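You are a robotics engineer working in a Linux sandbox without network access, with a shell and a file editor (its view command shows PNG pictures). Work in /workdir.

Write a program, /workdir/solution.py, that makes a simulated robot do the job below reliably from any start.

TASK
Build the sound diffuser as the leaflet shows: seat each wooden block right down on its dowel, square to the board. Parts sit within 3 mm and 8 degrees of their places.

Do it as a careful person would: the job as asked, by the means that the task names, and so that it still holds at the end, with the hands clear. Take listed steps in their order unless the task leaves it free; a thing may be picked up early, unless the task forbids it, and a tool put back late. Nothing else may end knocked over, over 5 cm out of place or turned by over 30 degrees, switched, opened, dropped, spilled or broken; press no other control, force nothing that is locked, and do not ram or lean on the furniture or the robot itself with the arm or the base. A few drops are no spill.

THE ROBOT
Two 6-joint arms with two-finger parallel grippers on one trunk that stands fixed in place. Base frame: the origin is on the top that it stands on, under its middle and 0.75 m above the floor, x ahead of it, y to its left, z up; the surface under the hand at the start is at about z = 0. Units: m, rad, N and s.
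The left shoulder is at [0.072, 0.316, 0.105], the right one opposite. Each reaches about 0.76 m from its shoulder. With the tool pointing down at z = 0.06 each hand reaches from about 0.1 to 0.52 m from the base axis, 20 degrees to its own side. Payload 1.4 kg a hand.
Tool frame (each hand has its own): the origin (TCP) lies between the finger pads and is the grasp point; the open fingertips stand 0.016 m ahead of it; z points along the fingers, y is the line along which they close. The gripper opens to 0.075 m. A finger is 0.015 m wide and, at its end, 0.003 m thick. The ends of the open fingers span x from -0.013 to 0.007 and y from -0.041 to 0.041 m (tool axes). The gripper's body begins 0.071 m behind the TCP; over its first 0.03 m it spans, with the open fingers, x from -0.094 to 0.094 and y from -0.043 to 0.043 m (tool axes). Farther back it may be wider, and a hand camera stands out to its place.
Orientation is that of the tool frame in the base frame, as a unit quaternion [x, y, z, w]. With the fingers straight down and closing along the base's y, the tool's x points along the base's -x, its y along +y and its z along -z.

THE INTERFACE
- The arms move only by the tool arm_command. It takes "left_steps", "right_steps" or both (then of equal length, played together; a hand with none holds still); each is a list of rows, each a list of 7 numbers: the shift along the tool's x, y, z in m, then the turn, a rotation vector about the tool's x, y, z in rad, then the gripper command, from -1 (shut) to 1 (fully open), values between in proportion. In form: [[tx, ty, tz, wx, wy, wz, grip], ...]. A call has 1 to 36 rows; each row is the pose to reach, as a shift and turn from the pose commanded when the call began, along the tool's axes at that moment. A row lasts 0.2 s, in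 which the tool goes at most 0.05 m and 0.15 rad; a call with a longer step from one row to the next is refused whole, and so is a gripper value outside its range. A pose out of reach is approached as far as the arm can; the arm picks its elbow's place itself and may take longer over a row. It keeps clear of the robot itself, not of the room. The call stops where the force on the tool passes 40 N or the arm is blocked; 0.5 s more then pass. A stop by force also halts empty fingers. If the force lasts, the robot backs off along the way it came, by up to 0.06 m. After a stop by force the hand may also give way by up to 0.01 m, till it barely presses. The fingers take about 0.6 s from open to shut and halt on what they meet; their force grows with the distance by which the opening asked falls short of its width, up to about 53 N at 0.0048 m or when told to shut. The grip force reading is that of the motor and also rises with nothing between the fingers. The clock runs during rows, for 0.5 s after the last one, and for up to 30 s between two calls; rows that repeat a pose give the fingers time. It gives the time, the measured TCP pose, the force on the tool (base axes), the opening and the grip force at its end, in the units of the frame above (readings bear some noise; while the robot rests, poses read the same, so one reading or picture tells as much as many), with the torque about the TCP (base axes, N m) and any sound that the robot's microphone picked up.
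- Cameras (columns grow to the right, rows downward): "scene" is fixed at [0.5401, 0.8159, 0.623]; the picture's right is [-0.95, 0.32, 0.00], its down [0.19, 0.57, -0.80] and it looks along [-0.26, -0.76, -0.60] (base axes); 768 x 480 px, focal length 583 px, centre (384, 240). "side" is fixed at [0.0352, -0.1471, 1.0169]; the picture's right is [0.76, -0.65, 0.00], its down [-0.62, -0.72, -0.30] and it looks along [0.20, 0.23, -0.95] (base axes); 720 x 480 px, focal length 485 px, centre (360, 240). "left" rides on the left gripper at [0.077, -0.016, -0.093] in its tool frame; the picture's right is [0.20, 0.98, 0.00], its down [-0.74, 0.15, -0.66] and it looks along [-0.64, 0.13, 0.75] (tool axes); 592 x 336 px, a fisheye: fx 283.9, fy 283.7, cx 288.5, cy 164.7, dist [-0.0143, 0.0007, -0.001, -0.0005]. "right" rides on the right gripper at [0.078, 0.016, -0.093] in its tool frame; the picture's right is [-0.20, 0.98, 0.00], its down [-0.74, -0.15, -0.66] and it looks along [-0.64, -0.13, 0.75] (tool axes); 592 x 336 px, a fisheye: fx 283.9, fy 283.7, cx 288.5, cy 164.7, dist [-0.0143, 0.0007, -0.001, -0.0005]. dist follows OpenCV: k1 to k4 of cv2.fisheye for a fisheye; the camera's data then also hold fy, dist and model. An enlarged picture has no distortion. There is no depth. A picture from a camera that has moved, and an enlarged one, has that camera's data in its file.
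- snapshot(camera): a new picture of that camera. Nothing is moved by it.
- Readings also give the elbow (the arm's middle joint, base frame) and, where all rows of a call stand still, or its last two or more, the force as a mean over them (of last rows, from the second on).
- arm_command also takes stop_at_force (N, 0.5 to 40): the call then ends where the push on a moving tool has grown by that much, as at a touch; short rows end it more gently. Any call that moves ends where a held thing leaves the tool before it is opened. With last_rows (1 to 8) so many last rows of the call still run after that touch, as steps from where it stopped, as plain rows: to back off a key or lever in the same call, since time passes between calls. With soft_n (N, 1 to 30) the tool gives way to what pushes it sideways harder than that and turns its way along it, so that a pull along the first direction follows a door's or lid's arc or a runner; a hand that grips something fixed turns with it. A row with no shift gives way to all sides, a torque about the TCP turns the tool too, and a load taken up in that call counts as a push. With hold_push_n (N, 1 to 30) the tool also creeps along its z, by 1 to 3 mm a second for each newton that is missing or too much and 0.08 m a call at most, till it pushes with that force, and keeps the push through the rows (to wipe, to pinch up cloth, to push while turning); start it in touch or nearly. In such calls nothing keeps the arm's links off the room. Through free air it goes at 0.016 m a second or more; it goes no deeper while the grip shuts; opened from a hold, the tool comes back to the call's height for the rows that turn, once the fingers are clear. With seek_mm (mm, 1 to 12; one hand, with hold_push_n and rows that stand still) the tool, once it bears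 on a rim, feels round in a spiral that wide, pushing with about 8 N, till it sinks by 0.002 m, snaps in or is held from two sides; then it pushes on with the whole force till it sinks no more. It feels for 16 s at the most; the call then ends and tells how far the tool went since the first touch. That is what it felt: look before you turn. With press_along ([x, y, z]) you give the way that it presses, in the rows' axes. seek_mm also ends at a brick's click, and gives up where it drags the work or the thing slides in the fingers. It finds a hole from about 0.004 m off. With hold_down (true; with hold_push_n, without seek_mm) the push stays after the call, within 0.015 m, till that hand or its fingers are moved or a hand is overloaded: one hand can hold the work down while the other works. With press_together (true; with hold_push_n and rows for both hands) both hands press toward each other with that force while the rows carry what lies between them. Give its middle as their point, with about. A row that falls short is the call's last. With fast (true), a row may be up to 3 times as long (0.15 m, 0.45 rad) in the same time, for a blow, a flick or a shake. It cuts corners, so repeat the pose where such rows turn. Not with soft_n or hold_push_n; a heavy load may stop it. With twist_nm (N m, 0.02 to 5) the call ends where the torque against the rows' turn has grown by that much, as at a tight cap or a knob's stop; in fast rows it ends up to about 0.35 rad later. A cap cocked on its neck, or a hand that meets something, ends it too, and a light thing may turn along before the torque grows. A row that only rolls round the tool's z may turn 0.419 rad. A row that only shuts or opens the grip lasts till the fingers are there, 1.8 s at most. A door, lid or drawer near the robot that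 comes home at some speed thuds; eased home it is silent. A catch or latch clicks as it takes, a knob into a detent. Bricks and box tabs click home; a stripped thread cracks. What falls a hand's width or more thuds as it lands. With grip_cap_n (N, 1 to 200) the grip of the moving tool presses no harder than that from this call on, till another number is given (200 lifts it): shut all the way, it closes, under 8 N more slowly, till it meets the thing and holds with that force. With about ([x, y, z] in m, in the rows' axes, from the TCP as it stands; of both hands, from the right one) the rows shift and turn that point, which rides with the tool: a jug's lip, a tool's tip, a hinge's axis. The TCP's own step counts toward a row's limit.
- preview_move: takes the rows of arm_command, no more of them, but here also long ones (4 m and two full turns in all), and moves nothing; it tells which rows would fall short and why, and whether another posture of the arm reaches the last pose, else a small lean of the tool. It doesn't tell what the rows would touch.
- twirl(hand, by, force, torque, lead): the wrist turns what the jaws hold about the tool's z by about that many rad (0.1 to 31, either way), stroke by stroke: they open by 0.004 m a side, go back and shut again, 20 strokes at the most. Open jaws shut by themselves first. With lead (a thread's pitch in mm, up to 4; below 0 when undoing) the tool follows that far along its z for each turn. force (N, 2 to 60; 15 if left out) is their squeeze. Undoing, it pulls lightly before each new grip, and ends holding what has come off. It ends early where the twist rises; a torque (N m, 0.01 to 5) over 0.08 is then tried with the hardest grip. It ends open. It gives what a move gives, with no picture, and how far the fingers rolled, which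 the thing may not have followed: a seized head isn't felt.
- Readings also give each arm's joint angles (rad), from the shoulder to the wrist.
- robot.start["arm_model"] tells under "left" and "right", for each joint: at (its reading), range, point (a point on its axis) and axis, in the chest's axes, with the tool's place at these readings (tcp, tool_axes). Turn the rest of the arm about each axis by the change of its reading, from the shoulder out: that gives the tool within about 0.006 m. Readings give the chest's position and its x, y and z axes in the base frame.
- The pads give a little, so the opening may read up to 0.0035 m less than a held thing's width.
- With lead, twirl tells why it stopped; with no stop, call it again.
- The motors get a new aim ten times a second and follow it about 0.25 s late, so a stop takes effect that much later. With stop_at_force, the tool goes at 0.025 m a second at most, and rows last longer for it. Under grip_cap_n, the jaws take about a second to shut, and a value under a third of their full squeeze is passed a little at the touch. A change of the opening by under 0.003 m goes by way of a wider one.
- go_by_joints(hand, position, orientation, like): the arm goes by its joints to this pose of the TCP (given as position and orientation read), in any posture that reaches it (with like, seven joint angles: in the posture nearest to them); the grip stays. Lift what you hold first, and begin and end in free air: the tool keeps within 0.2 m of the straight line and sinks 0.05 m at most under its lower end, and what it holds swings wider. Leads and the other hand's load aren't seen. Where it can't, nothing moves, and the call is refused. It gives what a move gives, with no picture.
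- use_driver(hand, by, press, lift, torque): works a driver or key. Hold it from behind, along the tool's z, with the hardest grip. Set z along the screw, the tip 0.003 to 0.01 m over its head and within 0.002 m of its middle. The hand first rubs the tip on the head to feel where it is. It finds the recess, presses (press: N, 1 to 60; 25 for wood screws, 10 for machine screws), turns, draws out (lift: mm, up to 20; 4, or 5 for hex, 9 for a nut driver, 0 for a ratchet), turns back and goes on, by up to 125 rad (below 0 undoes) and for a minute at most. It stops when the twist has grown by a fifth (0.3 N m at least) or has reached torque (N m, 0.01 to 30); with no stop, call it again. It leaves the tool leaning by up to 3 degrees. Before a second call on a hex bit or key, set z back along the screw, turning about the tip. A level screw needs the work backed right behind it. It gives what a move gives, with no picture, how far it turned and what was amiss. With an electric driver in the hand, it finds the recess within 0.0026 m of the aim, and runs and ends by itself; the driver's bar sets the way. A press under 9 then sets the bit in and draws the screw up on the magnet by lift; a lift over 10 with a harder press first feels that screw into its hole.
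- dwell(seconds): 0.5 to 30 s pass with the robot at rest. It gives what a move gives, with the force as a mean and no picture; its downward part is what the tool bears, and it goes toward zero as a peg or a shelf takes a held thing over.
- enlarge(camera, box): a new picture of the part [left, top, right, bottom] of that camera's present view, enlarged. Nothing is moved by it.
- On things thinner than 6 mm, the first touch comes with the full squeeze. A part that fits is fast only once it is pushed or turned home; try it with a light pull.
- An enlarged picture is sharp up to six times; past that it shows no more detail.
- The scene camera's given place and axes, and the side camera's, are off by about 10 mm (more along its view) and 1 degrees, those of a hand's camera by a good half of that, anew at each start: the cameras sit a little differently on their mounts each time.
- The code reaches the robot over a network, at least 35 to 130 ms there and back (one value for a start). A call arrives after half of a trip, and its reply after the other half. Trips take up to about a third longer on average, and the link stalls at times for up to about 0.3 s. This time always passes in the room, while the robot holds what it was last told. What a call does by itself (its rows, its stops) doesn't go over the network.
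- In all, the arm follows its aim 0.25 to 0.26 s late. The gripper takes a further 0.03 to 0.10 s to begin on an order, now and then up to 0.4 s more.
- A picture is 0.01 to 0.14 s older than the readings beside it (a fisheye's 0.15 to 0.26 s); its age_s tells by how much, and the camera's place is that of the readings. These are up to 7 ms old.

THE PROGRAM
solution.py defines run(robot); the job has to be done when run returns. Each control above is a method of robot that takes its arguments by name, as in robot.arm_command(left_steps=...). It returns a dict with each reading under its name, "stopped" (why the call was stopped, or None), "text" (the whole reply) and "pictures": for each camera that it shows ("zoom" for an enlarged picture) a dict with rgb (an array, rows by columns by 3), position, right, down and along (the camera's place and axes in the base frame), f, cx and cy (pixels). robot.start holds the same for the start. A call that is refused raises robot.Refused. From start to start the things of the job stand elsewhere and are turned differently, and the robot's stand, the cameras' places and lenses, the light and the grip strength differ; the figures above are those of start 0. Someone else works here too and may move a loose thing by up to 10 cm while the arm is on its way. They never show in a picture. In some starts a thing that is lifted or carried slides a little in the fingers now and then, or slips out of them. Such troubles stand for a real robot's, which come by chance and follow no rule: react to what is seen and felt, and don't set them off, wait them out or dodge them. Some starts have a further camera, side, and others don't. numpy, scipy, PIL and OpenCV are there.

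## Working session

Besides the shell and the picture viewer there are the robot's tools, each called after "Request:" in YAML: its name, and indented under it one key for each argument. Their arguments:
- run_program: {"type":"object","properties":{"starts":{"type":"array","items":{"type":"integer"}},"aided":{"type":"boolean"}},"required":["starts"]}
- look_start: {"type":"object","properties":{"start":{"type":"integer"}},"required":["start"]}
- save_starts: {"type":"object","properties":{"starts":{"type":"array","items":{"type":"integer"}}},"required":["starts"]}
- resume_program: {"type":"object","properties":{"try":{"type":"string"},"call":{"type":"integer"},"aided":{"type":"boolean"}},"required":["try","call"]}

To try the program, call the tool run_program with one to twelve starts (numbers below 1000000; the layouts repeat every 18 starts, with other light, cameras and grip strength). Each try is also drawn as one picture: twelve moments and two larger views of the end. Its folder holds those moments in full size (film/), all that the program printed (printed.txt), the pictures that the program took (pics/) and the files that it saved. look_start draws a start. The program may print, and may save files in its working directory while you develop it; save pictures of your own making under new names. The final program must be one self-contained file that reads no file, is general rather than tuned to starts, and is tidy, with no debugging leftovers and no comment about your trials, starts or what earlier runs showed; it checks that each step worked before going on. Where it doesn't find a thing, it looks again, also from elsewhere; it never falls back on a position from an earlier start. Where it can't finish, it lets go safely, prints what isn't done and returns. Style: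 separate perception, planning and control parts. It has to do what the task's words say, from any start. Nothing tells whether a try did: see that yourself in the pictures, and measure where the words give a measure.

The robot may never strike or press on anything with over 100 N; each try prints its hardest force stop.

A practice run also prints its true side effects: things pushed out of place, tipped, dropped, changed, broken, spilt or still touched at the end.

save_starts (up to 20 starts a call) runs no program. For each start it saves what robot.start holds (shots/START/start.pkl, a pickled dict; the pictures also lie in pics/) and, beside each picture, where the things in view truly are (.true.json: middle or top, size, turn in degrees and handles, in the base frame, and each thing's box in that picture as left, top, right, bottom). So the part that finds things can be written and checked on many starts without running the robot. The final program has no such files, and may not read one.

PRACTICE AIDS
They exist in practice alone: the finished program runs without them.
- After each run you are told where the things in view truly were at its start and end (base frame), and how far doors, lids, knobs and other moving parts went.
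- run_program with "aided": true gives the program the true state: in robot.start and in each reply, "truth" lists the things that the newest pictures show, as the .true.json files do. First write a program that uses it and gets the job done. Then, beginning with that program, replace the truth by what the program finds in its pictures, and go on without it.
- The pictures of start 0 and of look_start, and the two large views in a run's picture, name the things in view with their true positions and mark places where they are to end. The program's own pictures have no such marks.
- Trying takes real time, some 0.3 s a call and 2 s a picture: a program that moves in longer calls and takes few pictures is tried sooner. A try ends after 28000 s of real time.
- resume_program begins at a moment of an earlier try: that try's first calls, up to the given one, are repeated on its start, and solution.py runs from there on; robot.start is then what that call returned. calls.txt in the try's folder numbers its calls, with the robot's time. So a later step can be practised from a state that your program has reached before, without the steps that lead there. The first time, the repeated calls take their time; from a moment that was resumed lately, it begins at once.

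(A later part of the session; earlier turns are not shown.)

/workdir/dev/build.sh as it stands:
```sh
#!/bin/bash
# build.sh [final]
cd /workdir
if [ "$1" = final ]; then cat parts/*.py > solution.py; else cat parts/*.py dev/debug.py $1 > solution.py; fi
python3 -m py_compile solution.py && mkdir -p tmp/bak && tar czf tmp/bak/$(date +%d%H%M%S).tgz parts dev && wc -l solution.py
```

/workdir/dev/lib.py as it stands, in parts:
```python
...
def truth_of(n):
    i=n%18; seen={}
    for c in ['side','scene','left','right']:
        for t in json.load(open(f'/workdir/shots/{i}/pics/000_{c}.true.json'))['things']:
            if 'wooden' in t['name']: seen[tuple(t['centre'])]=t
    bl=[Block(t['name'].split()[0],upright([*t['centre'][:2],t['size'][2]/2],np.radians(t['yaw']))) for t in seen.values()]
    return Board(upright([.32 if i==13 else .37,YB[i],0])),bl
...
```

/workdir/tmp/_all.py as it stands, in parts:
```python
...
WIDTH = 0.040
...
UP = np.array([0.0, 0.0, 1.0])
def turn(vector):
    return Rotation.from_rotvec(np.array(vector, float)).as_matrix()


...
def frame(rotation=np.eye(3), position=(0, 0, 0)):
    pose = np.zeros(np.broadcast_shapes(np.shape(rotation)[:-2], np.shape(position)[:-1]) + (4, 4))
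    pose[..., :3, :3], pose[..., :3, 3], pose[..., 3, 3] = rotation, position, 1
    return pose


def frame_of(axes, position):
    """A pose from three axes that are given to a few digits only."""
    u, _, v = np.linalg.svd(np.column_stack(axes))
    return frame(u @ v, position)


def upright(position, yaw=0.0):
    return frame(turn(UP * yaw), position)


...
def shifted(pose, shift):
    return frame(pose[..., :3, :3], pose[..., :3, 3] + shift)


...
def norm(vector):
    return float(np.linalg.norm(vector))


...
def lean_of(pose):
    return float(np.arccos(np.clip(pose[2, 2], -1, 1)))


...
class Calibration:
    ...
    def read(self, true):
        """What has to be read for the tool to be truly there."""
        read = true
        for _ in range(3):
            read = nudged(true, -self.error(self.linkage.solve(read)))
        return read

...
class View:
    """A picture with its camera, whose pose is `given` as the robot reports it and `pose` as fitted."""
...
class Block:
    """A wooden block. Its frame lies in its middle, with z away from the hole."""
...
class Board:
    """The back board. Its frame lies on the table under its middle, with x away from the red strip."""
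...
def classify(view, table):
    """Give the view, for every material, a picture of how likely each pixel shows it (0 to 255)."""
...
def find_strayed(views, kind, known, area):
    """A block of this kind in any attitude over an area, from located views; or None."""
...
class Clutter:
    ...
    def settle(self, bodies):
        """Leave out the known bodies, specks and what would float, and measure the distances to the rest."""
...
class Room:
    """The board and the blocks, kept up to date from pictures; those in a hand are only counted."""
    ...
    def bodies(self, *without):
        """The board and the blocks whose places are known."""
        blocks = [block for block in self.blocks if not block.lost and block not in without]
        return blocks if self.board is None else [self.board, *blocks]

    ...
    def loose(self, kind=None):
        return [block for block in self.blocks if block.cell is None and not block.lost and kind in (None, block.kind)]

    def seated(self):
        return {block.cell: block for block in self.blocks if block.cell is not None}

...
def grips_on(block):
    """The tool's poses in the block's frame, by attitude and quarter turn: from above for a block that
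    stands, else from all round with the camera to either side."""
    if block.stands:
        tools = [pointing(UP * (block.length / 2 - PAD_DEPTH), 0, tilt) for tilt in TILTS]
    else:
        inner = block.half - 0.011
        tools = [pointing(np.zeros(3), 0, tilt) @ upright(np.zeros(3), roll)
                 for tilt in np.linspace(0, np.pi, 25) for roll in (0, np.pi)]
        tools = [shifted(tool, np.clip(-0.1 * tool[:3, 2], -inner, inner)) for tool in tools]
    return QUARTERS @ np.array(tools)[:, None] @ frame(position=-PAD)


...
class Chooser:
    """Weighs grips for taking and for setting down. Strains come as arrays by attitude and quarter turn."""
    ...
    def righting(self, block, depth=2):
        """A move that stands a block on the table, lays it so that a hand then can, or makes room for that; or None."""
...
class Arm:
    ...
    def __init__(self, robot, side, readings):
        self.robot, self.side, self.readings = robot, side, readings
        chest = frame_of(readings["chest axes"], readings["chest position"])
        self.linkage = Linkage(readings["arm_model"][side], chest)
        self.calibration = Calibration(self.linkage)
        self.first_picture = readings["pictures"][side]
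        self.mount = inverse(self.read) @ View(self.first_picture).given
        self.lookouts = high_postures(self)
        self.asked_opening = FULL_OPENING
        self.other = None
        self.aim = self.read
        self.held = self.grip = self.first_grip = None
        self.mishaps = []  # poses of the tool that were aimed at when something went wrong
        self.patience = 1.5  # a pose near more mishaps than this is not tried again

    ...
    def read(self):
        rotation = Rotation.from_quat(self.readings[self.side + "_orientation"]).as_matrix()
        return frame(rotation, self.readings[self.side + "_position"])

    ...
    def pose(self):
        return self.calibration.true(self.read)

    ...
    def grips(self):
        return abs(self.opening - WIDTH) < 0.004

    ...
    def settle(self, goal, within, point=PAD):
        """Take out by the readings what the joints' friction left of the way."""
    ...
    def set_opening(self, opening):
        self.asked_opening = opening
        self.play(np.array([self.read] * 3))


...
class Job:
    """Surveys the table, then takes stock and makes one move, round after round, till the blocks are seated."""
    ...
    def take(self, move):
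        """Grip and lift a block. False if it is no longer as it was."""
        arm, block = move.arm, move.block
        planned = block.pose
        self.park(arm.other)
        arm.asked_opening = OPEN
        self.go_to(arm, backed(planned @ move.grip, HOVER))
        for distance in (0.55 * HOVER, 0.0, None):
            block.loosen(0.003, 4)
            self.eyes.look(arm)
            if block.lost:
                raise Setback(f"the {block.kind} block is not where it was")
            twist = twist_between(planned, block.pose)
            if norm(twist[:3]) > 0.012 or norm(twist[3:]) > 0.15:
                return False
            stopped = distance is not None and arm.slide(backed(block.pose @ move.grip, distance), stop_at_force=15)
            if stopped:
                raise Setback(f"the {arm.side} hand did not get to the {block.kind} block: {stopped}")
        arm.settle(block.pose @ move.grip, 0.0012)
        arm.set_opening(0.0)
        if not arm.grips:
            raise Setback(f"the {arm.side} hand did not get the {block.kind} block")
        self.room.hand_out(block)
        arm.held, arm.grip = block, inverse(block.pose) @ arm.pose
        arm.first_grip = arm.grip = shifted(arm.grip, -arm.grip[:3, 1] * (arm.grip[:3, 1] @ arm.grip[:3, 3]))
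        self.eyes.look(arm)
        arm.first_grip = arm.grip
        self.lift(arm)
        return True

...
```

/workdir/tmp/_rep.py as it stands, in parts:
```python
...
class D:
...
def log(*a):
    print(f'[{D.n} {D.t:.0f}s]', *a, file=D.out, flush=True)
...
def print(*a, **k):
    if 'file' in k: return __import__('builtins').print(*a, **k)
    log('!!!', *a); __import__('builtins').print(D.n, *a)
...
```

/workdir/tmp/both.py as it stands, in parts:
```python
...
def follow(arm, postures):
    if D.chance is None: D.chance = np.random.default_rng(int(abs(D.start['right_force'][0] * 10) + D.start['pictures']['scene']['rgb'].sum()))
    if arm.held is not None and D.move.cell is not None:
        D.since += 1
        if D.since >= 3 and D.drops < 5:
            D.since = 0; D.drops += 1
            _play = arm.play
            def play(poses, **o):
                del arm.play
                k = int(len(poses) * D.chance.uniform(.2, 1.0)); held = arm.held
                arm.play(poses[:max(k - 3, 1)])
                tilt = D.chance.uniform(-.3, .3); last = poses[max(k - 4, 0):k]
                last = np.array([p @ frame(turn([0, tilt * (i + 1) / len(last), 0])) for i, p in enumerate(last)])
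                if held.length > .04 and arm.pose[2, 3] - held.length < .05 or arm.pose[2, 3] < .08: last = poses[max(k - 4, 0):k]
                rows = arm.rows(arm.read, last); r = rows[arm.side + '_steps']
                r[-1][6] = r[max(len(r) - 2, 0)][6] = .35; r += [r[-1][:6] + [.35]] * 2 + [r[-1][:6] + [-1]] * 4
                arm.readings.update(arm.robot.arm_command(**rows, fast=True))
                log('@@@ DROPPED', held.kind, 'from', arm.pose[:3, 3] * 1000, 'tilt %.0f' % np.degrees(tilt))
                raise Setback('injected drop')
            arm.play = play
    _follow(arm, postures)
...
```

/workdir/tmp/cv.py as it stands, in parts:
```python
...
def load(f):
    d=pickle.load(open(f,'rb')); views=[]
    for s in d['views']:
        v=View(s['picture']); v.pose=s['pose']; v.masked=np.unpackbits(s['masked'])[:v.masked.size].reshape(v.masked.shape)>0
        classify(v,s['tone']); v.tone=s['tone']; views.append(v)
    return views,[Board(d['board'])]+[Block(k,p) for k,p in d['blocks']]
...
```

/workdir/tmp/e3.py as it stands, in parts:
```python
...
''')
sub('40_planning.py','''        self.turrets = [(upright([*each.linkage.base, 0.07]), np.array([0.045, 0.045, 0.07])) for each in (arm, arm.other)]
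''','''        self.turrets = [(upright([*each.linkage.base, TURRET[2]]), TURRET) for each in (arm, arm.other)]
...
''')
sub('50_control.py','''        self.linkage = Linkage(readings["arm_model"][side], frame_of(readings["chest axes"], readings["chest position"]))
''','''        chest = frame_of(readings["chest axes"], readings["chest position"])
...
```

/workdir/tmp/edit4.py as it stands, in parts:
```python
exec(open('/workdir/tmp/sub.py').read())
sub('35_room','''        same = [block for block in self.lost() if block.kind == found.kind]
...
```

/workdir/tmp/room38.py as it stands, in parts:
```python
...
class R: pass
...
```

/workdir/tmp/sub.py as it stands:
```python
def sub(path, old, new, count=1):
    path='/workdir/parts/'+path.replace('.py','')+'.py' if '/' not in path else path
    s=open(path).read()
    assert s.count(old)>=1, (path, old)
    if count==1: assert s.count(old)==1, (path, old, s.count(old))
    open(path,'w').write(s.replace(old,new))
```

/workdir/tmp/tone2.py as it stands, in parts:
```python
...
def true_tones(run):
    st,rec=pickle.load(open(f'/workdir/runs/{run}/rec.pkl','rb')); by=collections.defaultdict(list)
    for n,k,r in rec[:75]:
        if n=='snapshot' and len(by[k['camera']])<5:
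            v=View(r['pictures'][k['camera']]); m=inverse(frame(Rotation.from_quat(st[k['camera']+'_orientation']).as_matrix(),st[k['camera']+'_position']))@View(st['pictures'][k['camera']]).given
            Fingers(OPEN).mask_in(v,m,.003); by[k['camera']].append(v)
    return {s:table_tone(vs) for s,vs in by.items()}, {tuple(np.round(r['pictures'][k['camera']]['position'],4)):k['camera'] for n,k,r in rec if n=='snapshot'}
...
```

```bash
cd /workdir && python3 tmp/mkfall.py > tmp/mkfall.txt 2>&1; wc -l tmp/mkfall.txt; cat > tmp/fe5.py <<'E'
import sys; PART=int(sys.argv[1]); __name__='m'
exec(open('/workdir/tmp/tone2.py').read())
CASES=pickle.load(open('/workdir/tmp/fall.pkl','rb')); TT={}
def right(pose,c):
    t=np.degrees(lean_of(pose))
    return any(norm(pose[:3,3]-p)<.007 and min(abs(t-tt),abs(180-t-tt))<7 for p,y,tt in c)
for f,kind,c,found,area,n in CASES[PART::2]:
    run=f.split('/')[1]
    try:
        if run not in TT: TT[run]=true_tones(run)
    except Exception as e: continue
    tt,who=TT[run]; d=pickle.load(open(f,'rb')); views=[]
    if any(not 4.4<t[0]<5.4 or abs(t[0]-4.7)<1e-9 for t in tt.values()): continue
    for s in d['views']:
        v=View(s['picture']); v.pose=s['pose']; v.masked=np.unpackbits(s['masked'])[:v.masked.size].reshape(v.masked.shape)>0
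        classify(v,tt[who[tuple(np.round(v.picture['position'],4))]] if v.fisheye is not None else s['tone']); views.append(v)
    known=[Board(d['board'])]+[Block(k,p) for k,p in d['blocks']]
    b=find_strayed(views,kind,known,area)
    there=any(area[0]<p[0]<area[1] and area[2]<p[1]<area[3] for p,_,_ in c)
    verdict=lambda pose: 'none' if pose is None else 'right' if right(pose,c) else 'near' if any(norm(pose[:3,3]-p)<.04 for p,_,_ in c) else 'FAR'
    print(f,kind,'there' if there else 'absent','was',verdict(found),'now',verdict(b and b.pose),b and b.pose[:3,3],flush=True)
E
(OMP_NUM_THREADS=1 nohup python3 tmp/fe5.py 0 > tmp/fe5_0.txt 2>&1 &) ; (OMP_NUM_THREADS=1 nohup python3 tmp/fe5.py 1 > tmp/fe5_1.txt 2>&1 &); sleep 540; wc -l tmp/fe5_*.txt
```

```text
197 tmp/mkfall.txt
  60 tmp/fe5_0.txt
  59 tmp/fe5_1.txt
 119 total
```

```bash
cd /workdir && sleep 330; pgrep -f fe5.py; cat tmp/fe5_*.txt | awk '{print $3,$5,$7}' | sort | uniq -c; grep -h "now FAR\|now near\|was right now none" tmp/fe5_*.txt | cut -c6-
```

```text
27300
27302
      1 absent near near
      2 absent near right
     52 absent none none
      2 absent none right
      3 absent right right
      1 there FAR none
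      4 there near right
      9 there none none
     12 there none right
     94 there right right
023_start55/fallen754.pkl longest absent was near now near [ 0.435 -0.197  0.02 ]
```

```bash
cd /workdir && pkill -f fe5.py; cat tmp/both.py > tmp/three.py; cat >> tmp/three.py <<'E'

_crooked = Room.crooked
D.unseated = False
def crooked(room):
    s = list(room.seated().values())
    if len(s) == 9 and not D.unseated:
        D.unseated = True; log('@@@ UNSEAT', s[-1].kind, s[-1].cell); return [s[-1]]
    return _crooked(room)
Room.crooked = crooked
E
rm -rf runs/010_* runs/011_* runs/012_*; df -h /workdir | tail -1; dev/build.sh tmp/three.py
```

```text
/dev/vda        252G   11G   71G  13% /
2496 solution.py
```

Request:
run_program:
  starts: [38,48,52,53,40,42,45,46]
  aided: true

```text
start 38: the program ran to its end; ended at 1410 s after 771 calls; force stops 0; side effects: none; picture: runs/025_start38/film.png
truly, at the start (base frame, m): short wooden block middle [0.217, -0.221, 0.015], turned 116.0 degrees; short wooden block middle [0.169, 0.149, 0.015], turned -89.0 degrees; short wooden block middle [0.236, 0.155, 0.015], turned -106.0 degrees; medium wooden block middle [0.399, -0.214, 0.028], turned -115.0 degrees; medium wooden block middle [0.337, 0.262, 0.028], turned 78.0 degrees; medium wooden block middle [0.449, -0.326, 0.028], turned -101.0 degrees; long wooden block middle [0.174, -0.11, 0.04], turned 23.0 degrees; long wooden block middle [0.455, 0.121, 0.04], turned -117.0 degrees; long wooden block middle [0.338, -0.295, 0.04], turned -34.0 degrees; long wooden block middle [0.343, 0.179, 0.04], turned -76.0 degrees; longest wooden block middle [0.518, 0.21, 0.053], turned -69.0 degrees; longest wooden block middle [0.409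, 0.26, 0.053], turned -60.0 degrees; longest wooden block middle [0.468, -0.225, 0.053], turned -177.0 degrees; body sleeve middle [0.45, -0.395, 0.032], turned -90.0 degrees; trim ring middle [0.31, -0.395, 0.005], turned -90.0 degrees; head grille middle [0.41, -0.485, 0.035], turned -90.0 degrees
truly, at the end (base frame, m): short wooden block middle [0.308, 0.042, 0.033], turned 179.0 degrees; short wooden block middle [0.349, -0.041, 0.033], turned -180.0 degrees; short wooden block middle [0.391, 0.001, 0.033], turned -90.0 degrees; medium wooden block middle [0.432, 0.001, 0.046], turned -90.0 degrees; medium wooden block middle [0.349, 0.042, 0.046], turned 0.0 degrees; medium wooden block middle [0.308, -0.082, 0.046], turned -180.0 degrees; long wooden block middle [0.349, -0.082, 0.058], turned -90.0 degrees; long wooden block middle [0.432, 0.042, 0.058], turned 180.0 degrees; long wooden block middle [0.391, -0.041, 0.058], turned -90.0 degrees; long wooden block middle [0.308, 0.001, 0.058], turned 180.0 degrees; longest wooden block middle [0.349, 0.001, 0.071], turned -90.0 degrees; longest wooden block middle [0.432, -0.041, 0.071], turned -90.0 degrees; longest wooden block middle [0.391, -0.082, 0.071], turned -90.0 degrees; transformer can middle [0.28, -0.485, 0.015], turned -90.0 degrees; trim ring middle [0.31, -0.395, 0.005], turned -90.0 degrees; red tape gun middle [0.164, 0.654, 0.029], turned 10.0 degrees
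0 side camera hidden
127 injected drop
258 injected drop
395 injected drop
476 injected drop
608 injected drop
771 All thirteen blocks are seated.

start 48: the program ran to its end; ended at 1511 s after 818 calls; force stops 0; side effects: none; picture: runs/025_start48/film.png
truly, at the start (base frame, m): short wooden block middle [0.1, -0.086, 0.015], turned 93.0 degrees; short wooden block middle [0.193, 0.324, 0.015], turned -63.0 degrees; short wooden block middle [0.168, 0.143, 0.015], turned -45.0 degrees; medium wooden block middle [0.351, -0.075, 0.028], turned -90.0 degrees; medium wooden block middle [0.334, 0.305, 0.028], turned 96.0 degrees; medium wooden block middle [0.453, -0.188, 0.028], turned -49.0 degrees; long wooden block middle [0.171, 0.0, 0.04], turned -92.0 degrees; long wooden block middle [0.41, 0.28, 0.04], turned -121.0 degrees; long wooden block middle [0.323, -0.204, 0.04], turned 15.0 degrees; long wooden block middle [0.335, 0.234, 0.04], turned -67.0 degrees; longest wooden block middle [0.569, 0.285, 0.053], turned -51.0 degrees; longest wooden block middle [0.399, 0.388, 0.053], turned 140.0 degrees; longest wooden block middle [0.428, -0.089, 0.053], turned 60.0 degrees; body sleeve middle [0.45, -0.295, 0.032], turned -90.0 degrees; head grille middle [0.41, -0.385, 0.035], turned -90.0 degrees; trim ring middle [0.31, -0.295, 0.005], turned -90.0 degrees
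truly, at the end (base frame, m): short wooden block middle [0.391, 0.101, 0.033], turned 180.0 degrees; short wooden block middle [0.308, 0.143, 0.033], turned 176.0 degrees; short wooden block middle [0.349, 0.059, 0.033], turned 0.0 degrees; medium wooden block middle [0.432, 0.101, 0.046], turned -90.0 degrees; medium wooden block middle [0.35, 0.142, 0.046], turned 0.0 degrees; medium wooden block middle [0.308, 0.018, 0.046], turned -89.0 degrees; long wooden block middle [0.308, 0.101, 0.058], turned 90.0 degrees; long wooden block middle [0.432, 0.142, 0.058], turned 90.0 degrees; long wooden block middle [0.349, 0.018, 0.058], turned 180.0 degrees; long wooden block middle [0.391, 0.059, 0.058], turned -90.0 degrees; longest wooden block middle [0.432, 0.059, 0.071], turned -90.0 degrees; longest wooden block middle [0.349, 0.101, 0.071], turned 89.0 degrees; longest wooden block middle [0.391, 0.018, 0.071], turned 90.0 degrees; transformer can middle [0.28, -0.385, 0.015], turned -90.0 degrees; microphone chassis on its stand middle [0.38, -0.52, 0.056], turned -90.0 degrees; trim ring middle [0.31, -0.295, 0.005], turned -90.0 degrees
0 side camera hidden
111 injected drop
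135 the short block is not where it was
213 injected drop
340 injected drop
485 injected drop
640 injected drop
818 All thirteen blocks are seated.

start 52: the program ran to its end; ended at 1566 s after 876 calls; force stops 0; side effects: none; picture: runs/025_start52/film.png
truly, at the start (base frame, m): short wooden block middle [0.252, -0.205, 0.015], turned -65.0 degrees; short wooden block middle [0.17, 0.212, 0.015], turned -67.0 degrees; short wooden block middle [0.244, 0.303, 0.015], turned -105.0 degrees; medium wooden block middle [0.358, -0.102, 0.028], turned -110.0 degrees; medium wooden block middle [0.317, 0.382, 0.028], turned 149.0 degrees; medium wooden block middle [0.434, -0.165, 0.028], turned 170.0 degrees; long wooden block middle [0.168, 0.012, 0.04], turned 102.0 degrees; long wooden block middle [0.404, 0.261, 0.04], turned -111.0 degrees; long wooden block middle [0.259, -0.122, 0.04], turned -100.0 degrees; long wooden block middle [0.32, 0.26, 0.04], turned -62.0 degrees; longest wooden block middle [0.482, 0.256, 0.053], turned 53.0 degrees; longest wooden block middle [0.467, 0.329, 0.053], turned -66.0 degrees; longest wooden block middle [0.428, -0.075, 0.053], turned -100.0 degrees; body sleeve middle [0.45, -0.295, 0.032], turned -90.0 degrees; head grille middle [0.41, -0.385, 0.035], turned -90.0 degrees; trim ring middle [0.31, -0.295, 0.005], turned -90.0 degrees
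truly, at the end (base frame, m): short wooden block middle [0.349, 0.059, 0.033], turned 90.0 degrees; short wooden block middle [0.308, 0.142, 0.033], turned -90.0 degrees; short wooden block middle [0.391, 0.101, 0.033], turned 0.0 degrees; medium wooden block middle [0.432, 0.1, 0.046], turned -90.0 degrees; medium wooden block middle [0.349, 0.142, 0.046], turned 90.0 degrees; medium wooden block middle [0.308, 0.018, 0.046], turned 90.0 degrees; long wooden block middle [0.308, 0.101, 0.058], turned -90.0 degrees; long wooden block middle [0.349, 0.018, 0.058], turned 90.0 degrees; long wooden block middle [0.432, 0.142, 0.058], turned 93.0 degrees; long wooden block middle [0.391, 0.059, 0.058], turned -90.0 degrees; longest wooden block middle [0.349, 0.101, 0.071], turned 90.0 degrees; longest wooden block middle [0.432, 0.059, 0.071], turned -90.0 degrees; longest wooden block middle [0.391, 0.018, 0.071], turned 180.0 degrees; transformer can middle [0.28, -0.385, 0.015], turned -90.0 degrees; microphone chassis on its stand middle [0.38, -0.52, 0.056], turned -90.0 degrees; trim ring middle [0.31, -0.295, 0.005], turned -90.0 degrees
127 injected drop
232 injected drop
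363 injected drop
499 injected drop
673 injected drop
876 All thirteen blocks are seated.

start 53: the program ran to its end; ended at 1637 s after 911 calls; force stops 0; side effects: none; picture: runs/025_start53/film.png
truly, at the start (base frame, m): short wooden block middle [0.35, -0.249, 0.015], turned -86.0 degrees; short wooden block middle [0.262, 0.264, 0.015], turned -44.0 degrees; short wooden block middle [0.159, 0.119, 0.015], turned -112.0 degrees; medium wooden block middle [0.231, -0.188, 0.028], turned -70.0 degrees; medium wooden block middle [0.329, 0.255, 0.028], turned -85.0 degrees; medium wooden block middle [0.449, -0.313, 0.028], turned -73.0 degrees; long wooden block middle [0.137, -0.03, 0.04], turned -95.0 degrees; long wooden block middle [0.424, 0.15, 0.04], turned -75.0 degrees; long wooden block middle [0.28, -0.264, 0.04], turned 87.0 degrees; long wooden block middle [0.351, 0.141, 0.04], turned -77.0 degrees; longest wooden block middle [0.495, 0.195, 0.053], turned -102.0 degrees; longest wooden block middle [0.426, 0.216, 0.053], turned -66.0 degrees; longest wooden block middle [0.414, -0.209, 0.053], turned -60.0 degrees; body sleeve middle [0.45, -0.395, 0.032], turned -90.0 degrees; trim ring middle [0.31, -0.395, 0.005], turned -90.0 degrees; head grille middle [0.41, -0.485, 0.035], turned -90.0 degrees
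truly, at the end (base frame, m): short wooden block middle [0.349, -0.041, 0.033], turned -90.0 degrees; short wooden block middle [0.391, 0.001, 0.033], turned -90.0 degrees; short wooden block middle [0.308, 0.042, 0.033], turned -1.0 degrees; medium wooden block middle [0.432, 0.001, 0.046], turned 0.0 degrees; medium wooden block middle [0.349, 0.042, 0.046], turned 90.0 degrees; medium wooden block middle [0.308, -0.082, 0.046], turned 0.0 degrees; long wooden block middle [0.391, -0.041, 0.058], turned -180.0 degrees; long wooden block middle [0.349, -0.082, 0.058], turned -89.0 degrees; long wooden block middle [0.308, 0.001, 0.058], turned 90.0 degrees; long wooden block middle [0.432, 0.042, 0.058], turned 0.0 degrees; longest wooden block middle [0.35, 0.001, 0.071], turned -91.0 degrees; longest wooden block middle [0.432, -0.041, 0.071], turned -90.0 degrees; longest wooden block middle [0.391, -0.082, 0.071], turned -90.0 degrees; transformer can middle [0.28, -0.485, 0.015], turned -90.0 degrees; trim ring middle [0.31, -0.395, 0.005], turned -90.0 degrees; red tape gun middle [0.164, 0.654, 0.029], turned 10.0 degrees
138 injected drop
228 the medium block left the left hand
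353 injected drop
389 the long block left the left hand
543 injected drop
744 injected drop
911 All thirteen blocks are seated.

start 40: the program ran to its end; ended at 714 s after 316 calls; force stops 0; side effects: none; picture: runs/025_start40/film.png
truly, at the start (base frame, m): short wooden block middle [0.081, -0.089, 0.015], turned 59.0 degrees; short wooden block middle [0.225, 0.313, 0.015], turned -103.0 degrees; short wooden block middle [0.159, 0.213, 0.015], turned -93.0 degrees; medium wooden block middle [0.324, -0.084, 0.028], turned -107.0 degrees; medium wooden block middle [0.406, 0.422, 0.028], turned -44.0 degrees; medium wooden block middle [0.394, -0.169, 0.028], turned -106.0 degrees; long wooden block middle [0.183, -0.04, 0.04], turned 28.0 degrees; long wooden block middle [0.415, 0.238, 0.04], turned -97.0 degrees; long wooden block middle [0.323, -0.219, 0.04], turned -116.0 degrees; long wooden block middle [0.225, 0.164, 0.04], turned -116.0 degrees; longest wooden block middle [0.493, 0.257, 0.053], turned -87.0 degrees; longest wooden block middle [0.342, 0.351, 0.053], turned -65.0 degrees; longest wooden block middle [0.424, -0.095, 0.053], turned -71.0 degrees; body sleeve middle [0.45, -0.295, 0.032], turned -90.0 degrees; head grille middle [0.41, -0.385, 0.035], turned -90.0 degrees; trim ring middle [0.31, -0.295, 0.005], turned -90.0 degrees
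truly, at the end (base frame, m): short wooden block middle [0.35, 0.059, 0.033], turned 0.0 degrees; short wooden block middle [0.308, 0.142, 0.033], turned 90.0 degrees; short wooden block middle [0.348, 0.121, 0.046], turned 85.0 degrees; medium wooden block middle [0.324, -0.084, 0.028], turned -107.0 degrees; medium wooden block middle [0.406, 0.422, 0.028], turned -44.0 degrees; medium wooden block middle [0.394, -0.169, 0.028], turned -106.0 degrees; long wooden block middle [0.183, -0.04, 0.04], turned 28.0 degrees; long wooden block middle [0.415, 0.238, 0.04], turned -97.0 degrees; long wooden block middle [0.323, -0.219, 0.04], turned -116.0 degrees; long wooden block middle [0.22, -0.138, 0.04], turned -91.0 degrees; longest wooden block middle [0.493, 0.257, 0.053], turned -87.0 degrees; longest wooden block middle [0.342, 0.351, 0.053], turned -65.0 degrees; longest wooden block middle [0.424, -0.095, 0.053], turned -71.0 degrees; transformer can middle [0.28, -0.385, 0.015], turned -90.0 degrees; trim ring middle [0.31, -0.295, 0.005], turned -90.0 degrees; microphone chassis on its stand middle [0.38, -0.52, 0.056], turned -90.0 degrees
141 injected drop
316 Not done: no short block in row 2, column 2; no medium block in row 1, column 2; no medium block in row 3, column 1; no medium block in row 4, column 4; no long block in row 1, column 1; no long block in row 2, column 3; no long block in row 3, column 4; no long block in row 4, column 2; no longest block in row 1, column 3; no longest block in row 2, column 4; no longest block in row 3, column 2.

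start 42: the program ran to its end; ended at 1588 s after 881 calls; force stops 0; side effects: none; picture: runs/025_start42/film.png
truly, at the start (base frame, m): short wooden block middle [0.22, -0.229, 0.015], turned 64.0 degrees; short wooden block middle [0.305, 0.386, 0.015], turned -13.0 degrees; short wooden block middle [0.159, 0.159, 0.015], turned -109.0 degrees; medium wooden block middle [0.346, -0.082, 0.028], turned -80.0 degrees; medium wooden block middle [0.264, 0.319, 0.028], turned -68.0 degrees; medium wooden block middle [0.434, -0.201, 0.028], turned -87.0 degrees; long wooden block middle [0.221, -0.057, 0.04], turned 151.0 degrees; long wooden block middle [0.408, 0.239, 0.04], turned -131.0 degrees; long wooden block middle [0.346, -0.166, 0.04], turned -59.0 degrees; long wooden block middle [0.314, 0.252, 0.04], turned -80.0 degrees; longest wooden block middle [0.486, 0.254, 0.053], turned -98.0 degrees; longest wooden block middle [0.412, 0.353, 0.053], turned -92.0 degrees; longest wooden block middle [0.451, -0.092, 0.053], turned -100.0 degrees; body sleeve middle [0.45, -0.295, 0.032], turned -90.0 degrees; head grille middle [0.41, -0.385, 0.035], turned -90.0 degrees; trim ring middle [0.31, -0.295, 0.005], turned -90.0 degrees
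truly, at the end (base frame, m): short wooden block middle [0.349, 0.059, 0.033], turned 90.0 degrees; short wooden block middle [0.391, 0.101, 0.033], turned -90.0 degrees; short wooden block middle [0.308, 0.142, 0.033], turned -90.0 degrees; medium wooden block middle [0.433, 0.101, 0.046], turned -90.0 degrees; medium wooden block middle [0.349, 0.142, 0.046], turned 179.0 degrees; medium wooden block middle [0.308, 0.018, 0.046], turned -179.0 degrees; long wooden block middle [0.308, 0.101, 0.058], turned -90.0 degrees; long wooden block middle [0.391, 0.059, 0.058], turned 179.0 degrees; long wooden block middle [0.349, 0.018, 0.058], turned 0.0 degrees; long wooden block middle [0.432, 0.142, 0.058], turned -180.0 degrees; longest wooden block middle [0.432, 0.059, 0.071], turned -90.0 degrees; longest wooden block middle [0.349, 0.101, 0.071], turned 180.0 degrees; longest wooden block middle [0.391, 0.018, 0.071], turned -90.0 degrees; transformer can middle [0.28, -0.385, 0.015], turned -90.0 degrees; microphone chassis on its stand middle [0.38, -0.52, 0.056], turned -90.0 degrees; trim ring middle [0.31, -0.295, 0.005], turned -90.0 degrees
0 side camera hidden
118 injected drop
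237 injected drop
393 injected drop
559 injected drop
714 injected drop
881 All thirteen blocks are seated.

start 45: the program ran to its end; ended at 1598 s after 866 calls; force stops 0; side effects: none; picture: runs/025_start45/film.png
truly, at the start (base frame, m): short wooden block middle [0.169, -0.141, 0.015], turned 166.0 degrees; short wooden block middle [0.345, 0.301, 0.015], turned -50.0 degrees; short wooden block middle [0.225, 0.324, 0.015], turned -74.0 degrees; medium wooden block middle [0.234, 0.032, 0.028], turned -99.0 degrees; medium wooden block middle [0.338, 0.375, 0.028], turned 19.0 degrees; medium wooden block middle [0.369, -0.122, 0.028], turned -59.0 degrees; long wooden block middle [0.138, 0.082, 0.04], turned -32.0 degrees; long wooden block middle [0.419, 0.316, 0.04], turned -86.0 degrees; long wooden block middle [0.255, -0.06, 0.04], turned 164.0 degrees; long wooden block middle [0.211, 0.202, 0.04], turned -87.0 degrees; longest wooden block middle [0.502, 0.342, 0.053], turned -168.0 degrees; longest wooden block middle [0.507, 0.405, 0.053], turned 87.0 degrees; longest wooden block middle [0.443, -0.052, 0.053], turned -169.0 degrees; head grille middle [0.41, -0.335, 0.035], turned -90.0 degrees; body sleeve middle [0.45, -0.245, 0.032], turned -90.0 degrees; trim ring middle [0.31, -0.245, 0.005], turned -90.0 degrees
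truly, at the end (base frame, m): short wooden block middle [0.349, 0.109, 0.033], turned 89.0 degrees; short wooden block middle [0.391, 0.151, 0.033], turned 0.0 degrees; short wooden block middle [0.308, 0.192, 0.033], turned 0.0 degrees; medium wooden block middle [0.433, 0.151, 0.046], turned 0.0 degrees; medium wooden block middle [0.349, 0.192, 0.046], turned 0.0 degrees; medium wooden block middle [0.308, 0.068, 0.046], turned -90.0 degrees; long wooden block middle [0.349, 0.068, 0.058], turned 0.0 degrees; long wooden block middle [0.391, 0.109, 0.058], turned -90.0 degrees; long wooden block middle [0.432, 0.192, 0.058], turned -90.0 degrees; long wooden block middle [0.308, 0.151, 0.058], turned -90.0 degrees; longest wooden block middle [0.349, 0.151, 0.071], turned 180.0 degrees; longest wooden block middle [0.432, 0.109, 0.071], turned 90.0 degrees; longest wooden block middle [0.391, 0.068, 0.071], turned -90.0 degrees; transformer can middle [0.28, -0.335, 0.015], turned -90.0 degrees; microphone chassis on its stand middle [0.38, -0.47, 0.056], turned -90.0 degrees; head grille middle [0.41, -0.335, 0.035], turned -90.0 degrees
138 injected drop
254 injected drop
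337 injected drop
494 injected drop
644 injected drop
753 the longest block left the left hand
866 All thirteen blocks are seated.

start 46: the program ran to its end; ended at 1373 s after 760 calls; force stops 0; side effects: none; picture: runs/025_start46/film.png
truly, at the start (base frame, m): short wooden block middle [0.119, -0.149, 0.015], turned -64.0 degrees; short wooden block middle [0.18, 0.246, 0.015], turned -53.0 degrees; short wooden block middle [0.208, 0.128, 0.015], turned -10.0 degrees; medium wooden block middle [0.334, -0.086, 0.028], turned -76.0 degrees; medium wooden block middle [0.342, 0.349, 0.028], turned -98.0 degrees; medium wooden block middle [0.354, -0.219, 0.028], turned -101.0 degrees; long wooden block middle [0.237, -0.091, 0.04], turned 49.0 degrees; long wooden block middle [0.416, 0.241, 0.04], turned -119.0 degrees; long wooden block middle [0.345, -0.154, 0.04], turned -83.0 degrees; long wooden block middle [0.325, 0.238, 0.04], turned -89.0 degrees; longest wooden block middle [0.546, 0.267, 0.053], turned -63.0 degrees; longest wooden block middle [0.464, 0.32, 0.053], turned -70.0 degrees; longest wooden block middle [0.441, -0.094, 0.053], turned -83.0 degrees; body sleeve middle [0.45, -0.295, 0.032], turned -90.0 degrees; head grille middle [0.41, -0.385, 0.035], turned -90.0 degrees; trim ring middle [0.31, -0.295, 0.005], turned -90.0 degrees
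truly, at the end (base frame, m): short wooden block middle [0.349, 0.059, 0.033], turned 0.0 degrees; short wooden block middle [0.308, 0.142, 0.033], turned 180.0 degrees; short wooden block middle [0.391, 0.101, 0.033], turned 0.0 degrees; medium wooden block middle [0.432, 0.1, 0.046], turned 0.0 degrees; medium wooden block middle [0.349, 0.142, 0.046], turned 90.0 degrees; medium wooden block middle [0.308, 0.018, 0.046], turned -179.0 degrees; long wooden block middle [0.349, 0.018, 0.058], turned -180.0 degrees; long wooden block middle [0.391, 0.059, 0.058], turned -180.0 degrees; long wooden block middle [0.308, 0.101, 0.058], turned -91.0 degrees; long wooden block middle [0.432, 0.142, 0.058], turned 180.0 degrees; longest wooden block middle [0.432, 0.059, 0.071], turned -90.0 degrees; longest wooden block middle [0.349, 0.101, 0.071], turned -90.0 degrees; longest wooden block middle [0.391, 0.018, 0.071], turned -90.0 degrees; transformer can middle [0.28, -0.385, 0.015], turned -90.0 degrees; microphone chassis on its stand middle [0.38, -0.52, 0.056], turned -90.0 degrees; trim ring middle [0.31, -0.295, 0.005], turned -90.0 degrees
0 side camera hidden
112 injected drop
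213 injected drop
318 injected drop
465 injected drop
569 injected drop
760 All thirteen blocks are seated.
```

```bash
cd /workdir && grep -n "DROPPED\|find_strayed\|SWEEP\|!!!\|truth\|TAKE" runs/025_start40/log.txt | sed 's/np.float64//g' | cut -c1-260 | tail -24; grep -h -A12 "UNSEAT" runs/025_start48/log.txt | cut -c1-170
```

```text
19:[78 179s] === TAKE left short [220.4 323.6  -0. ] [ -0.    0.  -13.3] tilt 10  to (3, 0) strain 0.1 heading -90
26:[94 210s]    truth short wooden block [307. 143.  68.] yaw 91.0 tilt 1
36:[106 224s] === TAKE left long [221.8 173.7  -0. ] [  0.  -0. -26.] tilt 18  to [ 220. -130.] strain 0.0 heading -90
42:[119 242s]    truth long wooden block [286.  53. 122.] yaw -110.0 tilt 3
43:[120 246s]    truth long wooden block [ 223. -140.   66.] yaw -91.0 tilt 0
47:[128 255s] === TAKE left short [155.2 222.9   0. ] [-0.   0.  -2.9] tilt 10  to (1, 1) strain 2.3 heading 90
54:[140 274s]    truth short wooden block [365. 114. 143.] yaw -9.0 tilt 13
55:[141 276s]    truth short wooden block [348. 121.  46.] yaw 85.0 tilt 90
56:[141 276s] @@@ DROPPED short from [384.2 124.6 169.8] tilt 2
57:[141 276s] !!! injected drop
62:[158 295s] find_strayed short 6 views 15s (array([344.9, 132.7,  46.3]), [1.0, -0.07, 0.0], 'rests', np.False_, [(0.24), (0.66), (0.55), (0.7), (0.61), (0.4)], [0.0, 0.0, 0.0, 0.0, -0.63, 0.0])
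64:[158 295s] SWEEP ['short']
70:[182 360s] find_strayed short 6 views 15s (array([344.8, 132.6,  46.4]), [-1.0, 0.08, -0.03], 'rests', np.False_, [(0.56), (0.55), (0.09), -0.0, (0.51), (0.35)], [0.0, 0.0, 0.0, 0.0, 0.0, 0.0])
71:[182 360s] SWEEP ['short']
77:[206 425s] find_strayed short 6 views 13s (array([344.5, 132.7,  46.5]), [1.0, -0.07, -0.01], 'rests', np.False_, [-0.0, -0.0, (0.58), (0.19), (0.51), (0.35)], [0.0, 0.0, 0.0, 0.0, 0.0, 0.0])
78:[206 425s] SWEEP ['short']
84:[230 484s] find_strayed short 6 views 13s (array([344.9, 132.6,  46.4]), [1.0, -0.08, 0.02], 'rests', np.False_, [(0.55), -0.0, (0.18), -0.0, (0.51), (0.3)], [0.0, 0.0, 0.0, 0.0, 0.0, 0.0])
85:[230 484s] SWEEP ['short']
91:[255 551s] find_strayed short 6 views 12s None
97:[275 603s] find_strayed short 9 views 20s None
98:[275 603s] SWEEP ['short']
104:[296 658s] find_strayed short 6 views 13s None
110:[316 713s] find_strayed short 9 views 19s None
111:[316 713s] !!! Not done: no short block in row 2, column 2; no medium block in row 1, column 2; no medium block in row 3, column 1; no medium block in row 4, column 4; no long block in row 1, column 1; no long block in row 2, column 3; no long block in row
[577 1091s] @@@ UNSEAT long (2, 3)
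[577 1091s] === TAKE right long@(2, 3) [ 0.   0.1 -0. ] [0.1 0.  0. ] tilt 52 FALLEN z [0.0, 0.0, 1.0] goal z [0.0, 0.0, 1.0] to [180. -30.] strain 0.0 heading 90
[580 1098s] look r ok moved [-0.2 -0.8 -0.6  0.  -0.2  0. ]  
[582 1100s] look r ok moved [-0.9  1.   0.3  0.  -0.   0.3]  
[584 1103s] look r ok moved [-0.2 -0.1 -0.1 -0.1 -0.   0.1]  
[586 1104s]    load False 13 1.00 change [0. 0. 0. 0. 0. 0.] vs plan [-1.9 -0.  -0.3 -0.6  0.   0.3]
[586 1104s] look r ok moved [ 0.5 -0.5 -0.   0.   0.  -0. ] long@(2, 3) [-0.4  0.6 -0.2] [0.6 0.2 0.9] 
[590 1117s]    truth long wooden block [191. -37.  63.] yaw 89.0 tilt 0
[591 1117s]    load True 65 1.00 change [-0.2  0.5  0.1  0.2 -0.   0.1] vs plan [-2.1  0.5 -0.1 -0.5 -0.   0.4]
[591 1117s] look r ok moved [-1.   0.3 -1.1 -0.1  0.2 -0.1] long [180.  -31.7  23.8] [0.2 0.1 0.4] 
[597 1125s] look r ok moved [ 0.3  0.1 -0.3  0.  -0.  -0.1]  
[598 1127s] === TAKE left long [182.3 -26.7   0. ] [-0.  -0.   0.7] tilt 18  to (2, 3) strain 0.1 heading -1
[605 1146s] look l ok moved [ 0.1  0.2  0.5 -0.1 -0.1  0.2]  
```

```bash
cd /workdir && python3 - <<'E'
exec(open('/workdir/tmp/sub.py').read())
sub('40_planning','''        tools = [shifted(tool, np.clip(''','''        if block.length < WIDTH:  # by its two ends as well
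            tools += [frame(turn([np.pi / 2, 0, 0])) @ tool for tool in tools[:24]]
        tools = [shifted(tool, np.clip(''')
sub('50_control','''        self.held = self.grip = self.first_grip = None
''','''        self.held = self.grip = self.first_grip = None
        self.span = WIDTH  # the width of what the fingers are to hold
''')
sub('50_control',"abs(self.opening - WIDTH) < 0.004","abs(self.opening - self.span) < 0.004")
sub('60_job','''        arm.set_opening(0.0)
''','''        arm.span = 2 * np.abs(move.grip[:3, 1]) @ block.half
        arm.set_opening(0.0)
''')
E
cat > tmp/dia.py <<'E'
exec(open('/workdir/tmp/room38.py').read().split('for n,axis')[0])
for n,kind,at,axis in ((4,'short',[.348,.121,.0463],[1,0,0]),(4,'medium',[.348,.121,.0463],[1,0,0]),(4,'short',[.3696,.101,.0463],[0,1,0]),(4,'medium',[.37,.101,.0463],[0,1,0]),(4,'long',[.37,.121,.0463],[1,0,0])):
    r=R(); r.start=pickle.load(open(f'/workdir/shots/{n}/start.pkl','rb')); job=Job(r); room=job.room
    room.board,room.blocks=truth_of(n); room.clutter.free[:]=True; room.clutter.settle(room.bodies())
    b=room.loose(kind)[0]; z=np.array(axis,float); b.pose=frame_of([UP,np.cross(z,UP),z],at)@upright(np.zeros(3),np.pi/4)
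    for _ in range(3):
        if b.stands: break
        m=job.chooser.righting(b)
        if m is None: print(kind,'none'); break
        print(kind,m.arm.side,m.block.kind,'closing',m.grip[:3,1],'->',m.goal[:3,3],m.goal[:3,2],'%.1f'%m.strain); m.block.pose=m.goal
E
python3 tmp/dia.py
```

```text
short left short closing [-0.  0.  1.] -> [ 0.22 -0.13  0.02] [-0. -1.  0.] 3.3
short right short closing [-1.  0.  0.] -> [ 0.22  -0.13   0.015] [0. 0. 1.] 1.3
medium left medium closing [-0. -1.  0.] -> [ 0.28 -0.11  0.02] [-0.5   -0.866  0.   ] 3.7
medium right medium closing [0. 1. 0.] -> [ 0.22  -0.15   0.028] [0. 0. 1.] 0.9
short left short closing [-0.  0.  1.] -> [ 0.22 -0.13  0.02] [-0. -1.  0.] 3.3
short right short closing [-1.  0.  0.] -> [ 0.22  -0.13   0.015] [0. 0. 1.] 1.3
medium left medium closing [ 1. -0.  0.] -> [ 0.16  -0.15   0.028] [0. 0. 1.] 1.9
long right long closing [-0. -1.  0.] -> [ 0.18 -0.03  0.02] [ 0.866 -0.5    0.   ] 2.6
long right long closing [0. 1. 0.] -> [ 0.24 -0.17  0.04] [0. 0. 1.] 0.1
```

```bash
cd /workdir && sed 's/if D.since >= 3 and D.drops < 5:/if D.drops < 6:/; s/D.chance.uniform(.2, 1.0)/D.chance.uniform(.75, 1.0)/' tmp/both.py > tmp/shorts.py && cat >> tmp/shorts.py <<'E'

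_taking = Chooser.taking
D.forced = 0
def taking(ch, arm, block, pose, *without):
    s = _taking(ch, arm, block, pose, *without)
    if len(s) > 50 and D.forced < D.drops and D.drops % 2: s[:50] += 20
    return s
Chooser.taking = taking
_carry_out = Job.carry_out
def carry_out(job, move):
    if not move.block.stands: D.forced = D.drops; log('@@@ closing', move.grip[:3, 1])
    _carry_out(job, move)
Job.carry_out = carry_out
_next = Chooser.next_move
def next_move(ch, kind):
    if kind != 'short': ch.room.open_cells = lambda kind: []; return None
    return _next(ch, kind)
Chooser.next_move = next_move
E
dev/build.sh tmp/shorts.py
```

```text
2509 solution.py
```

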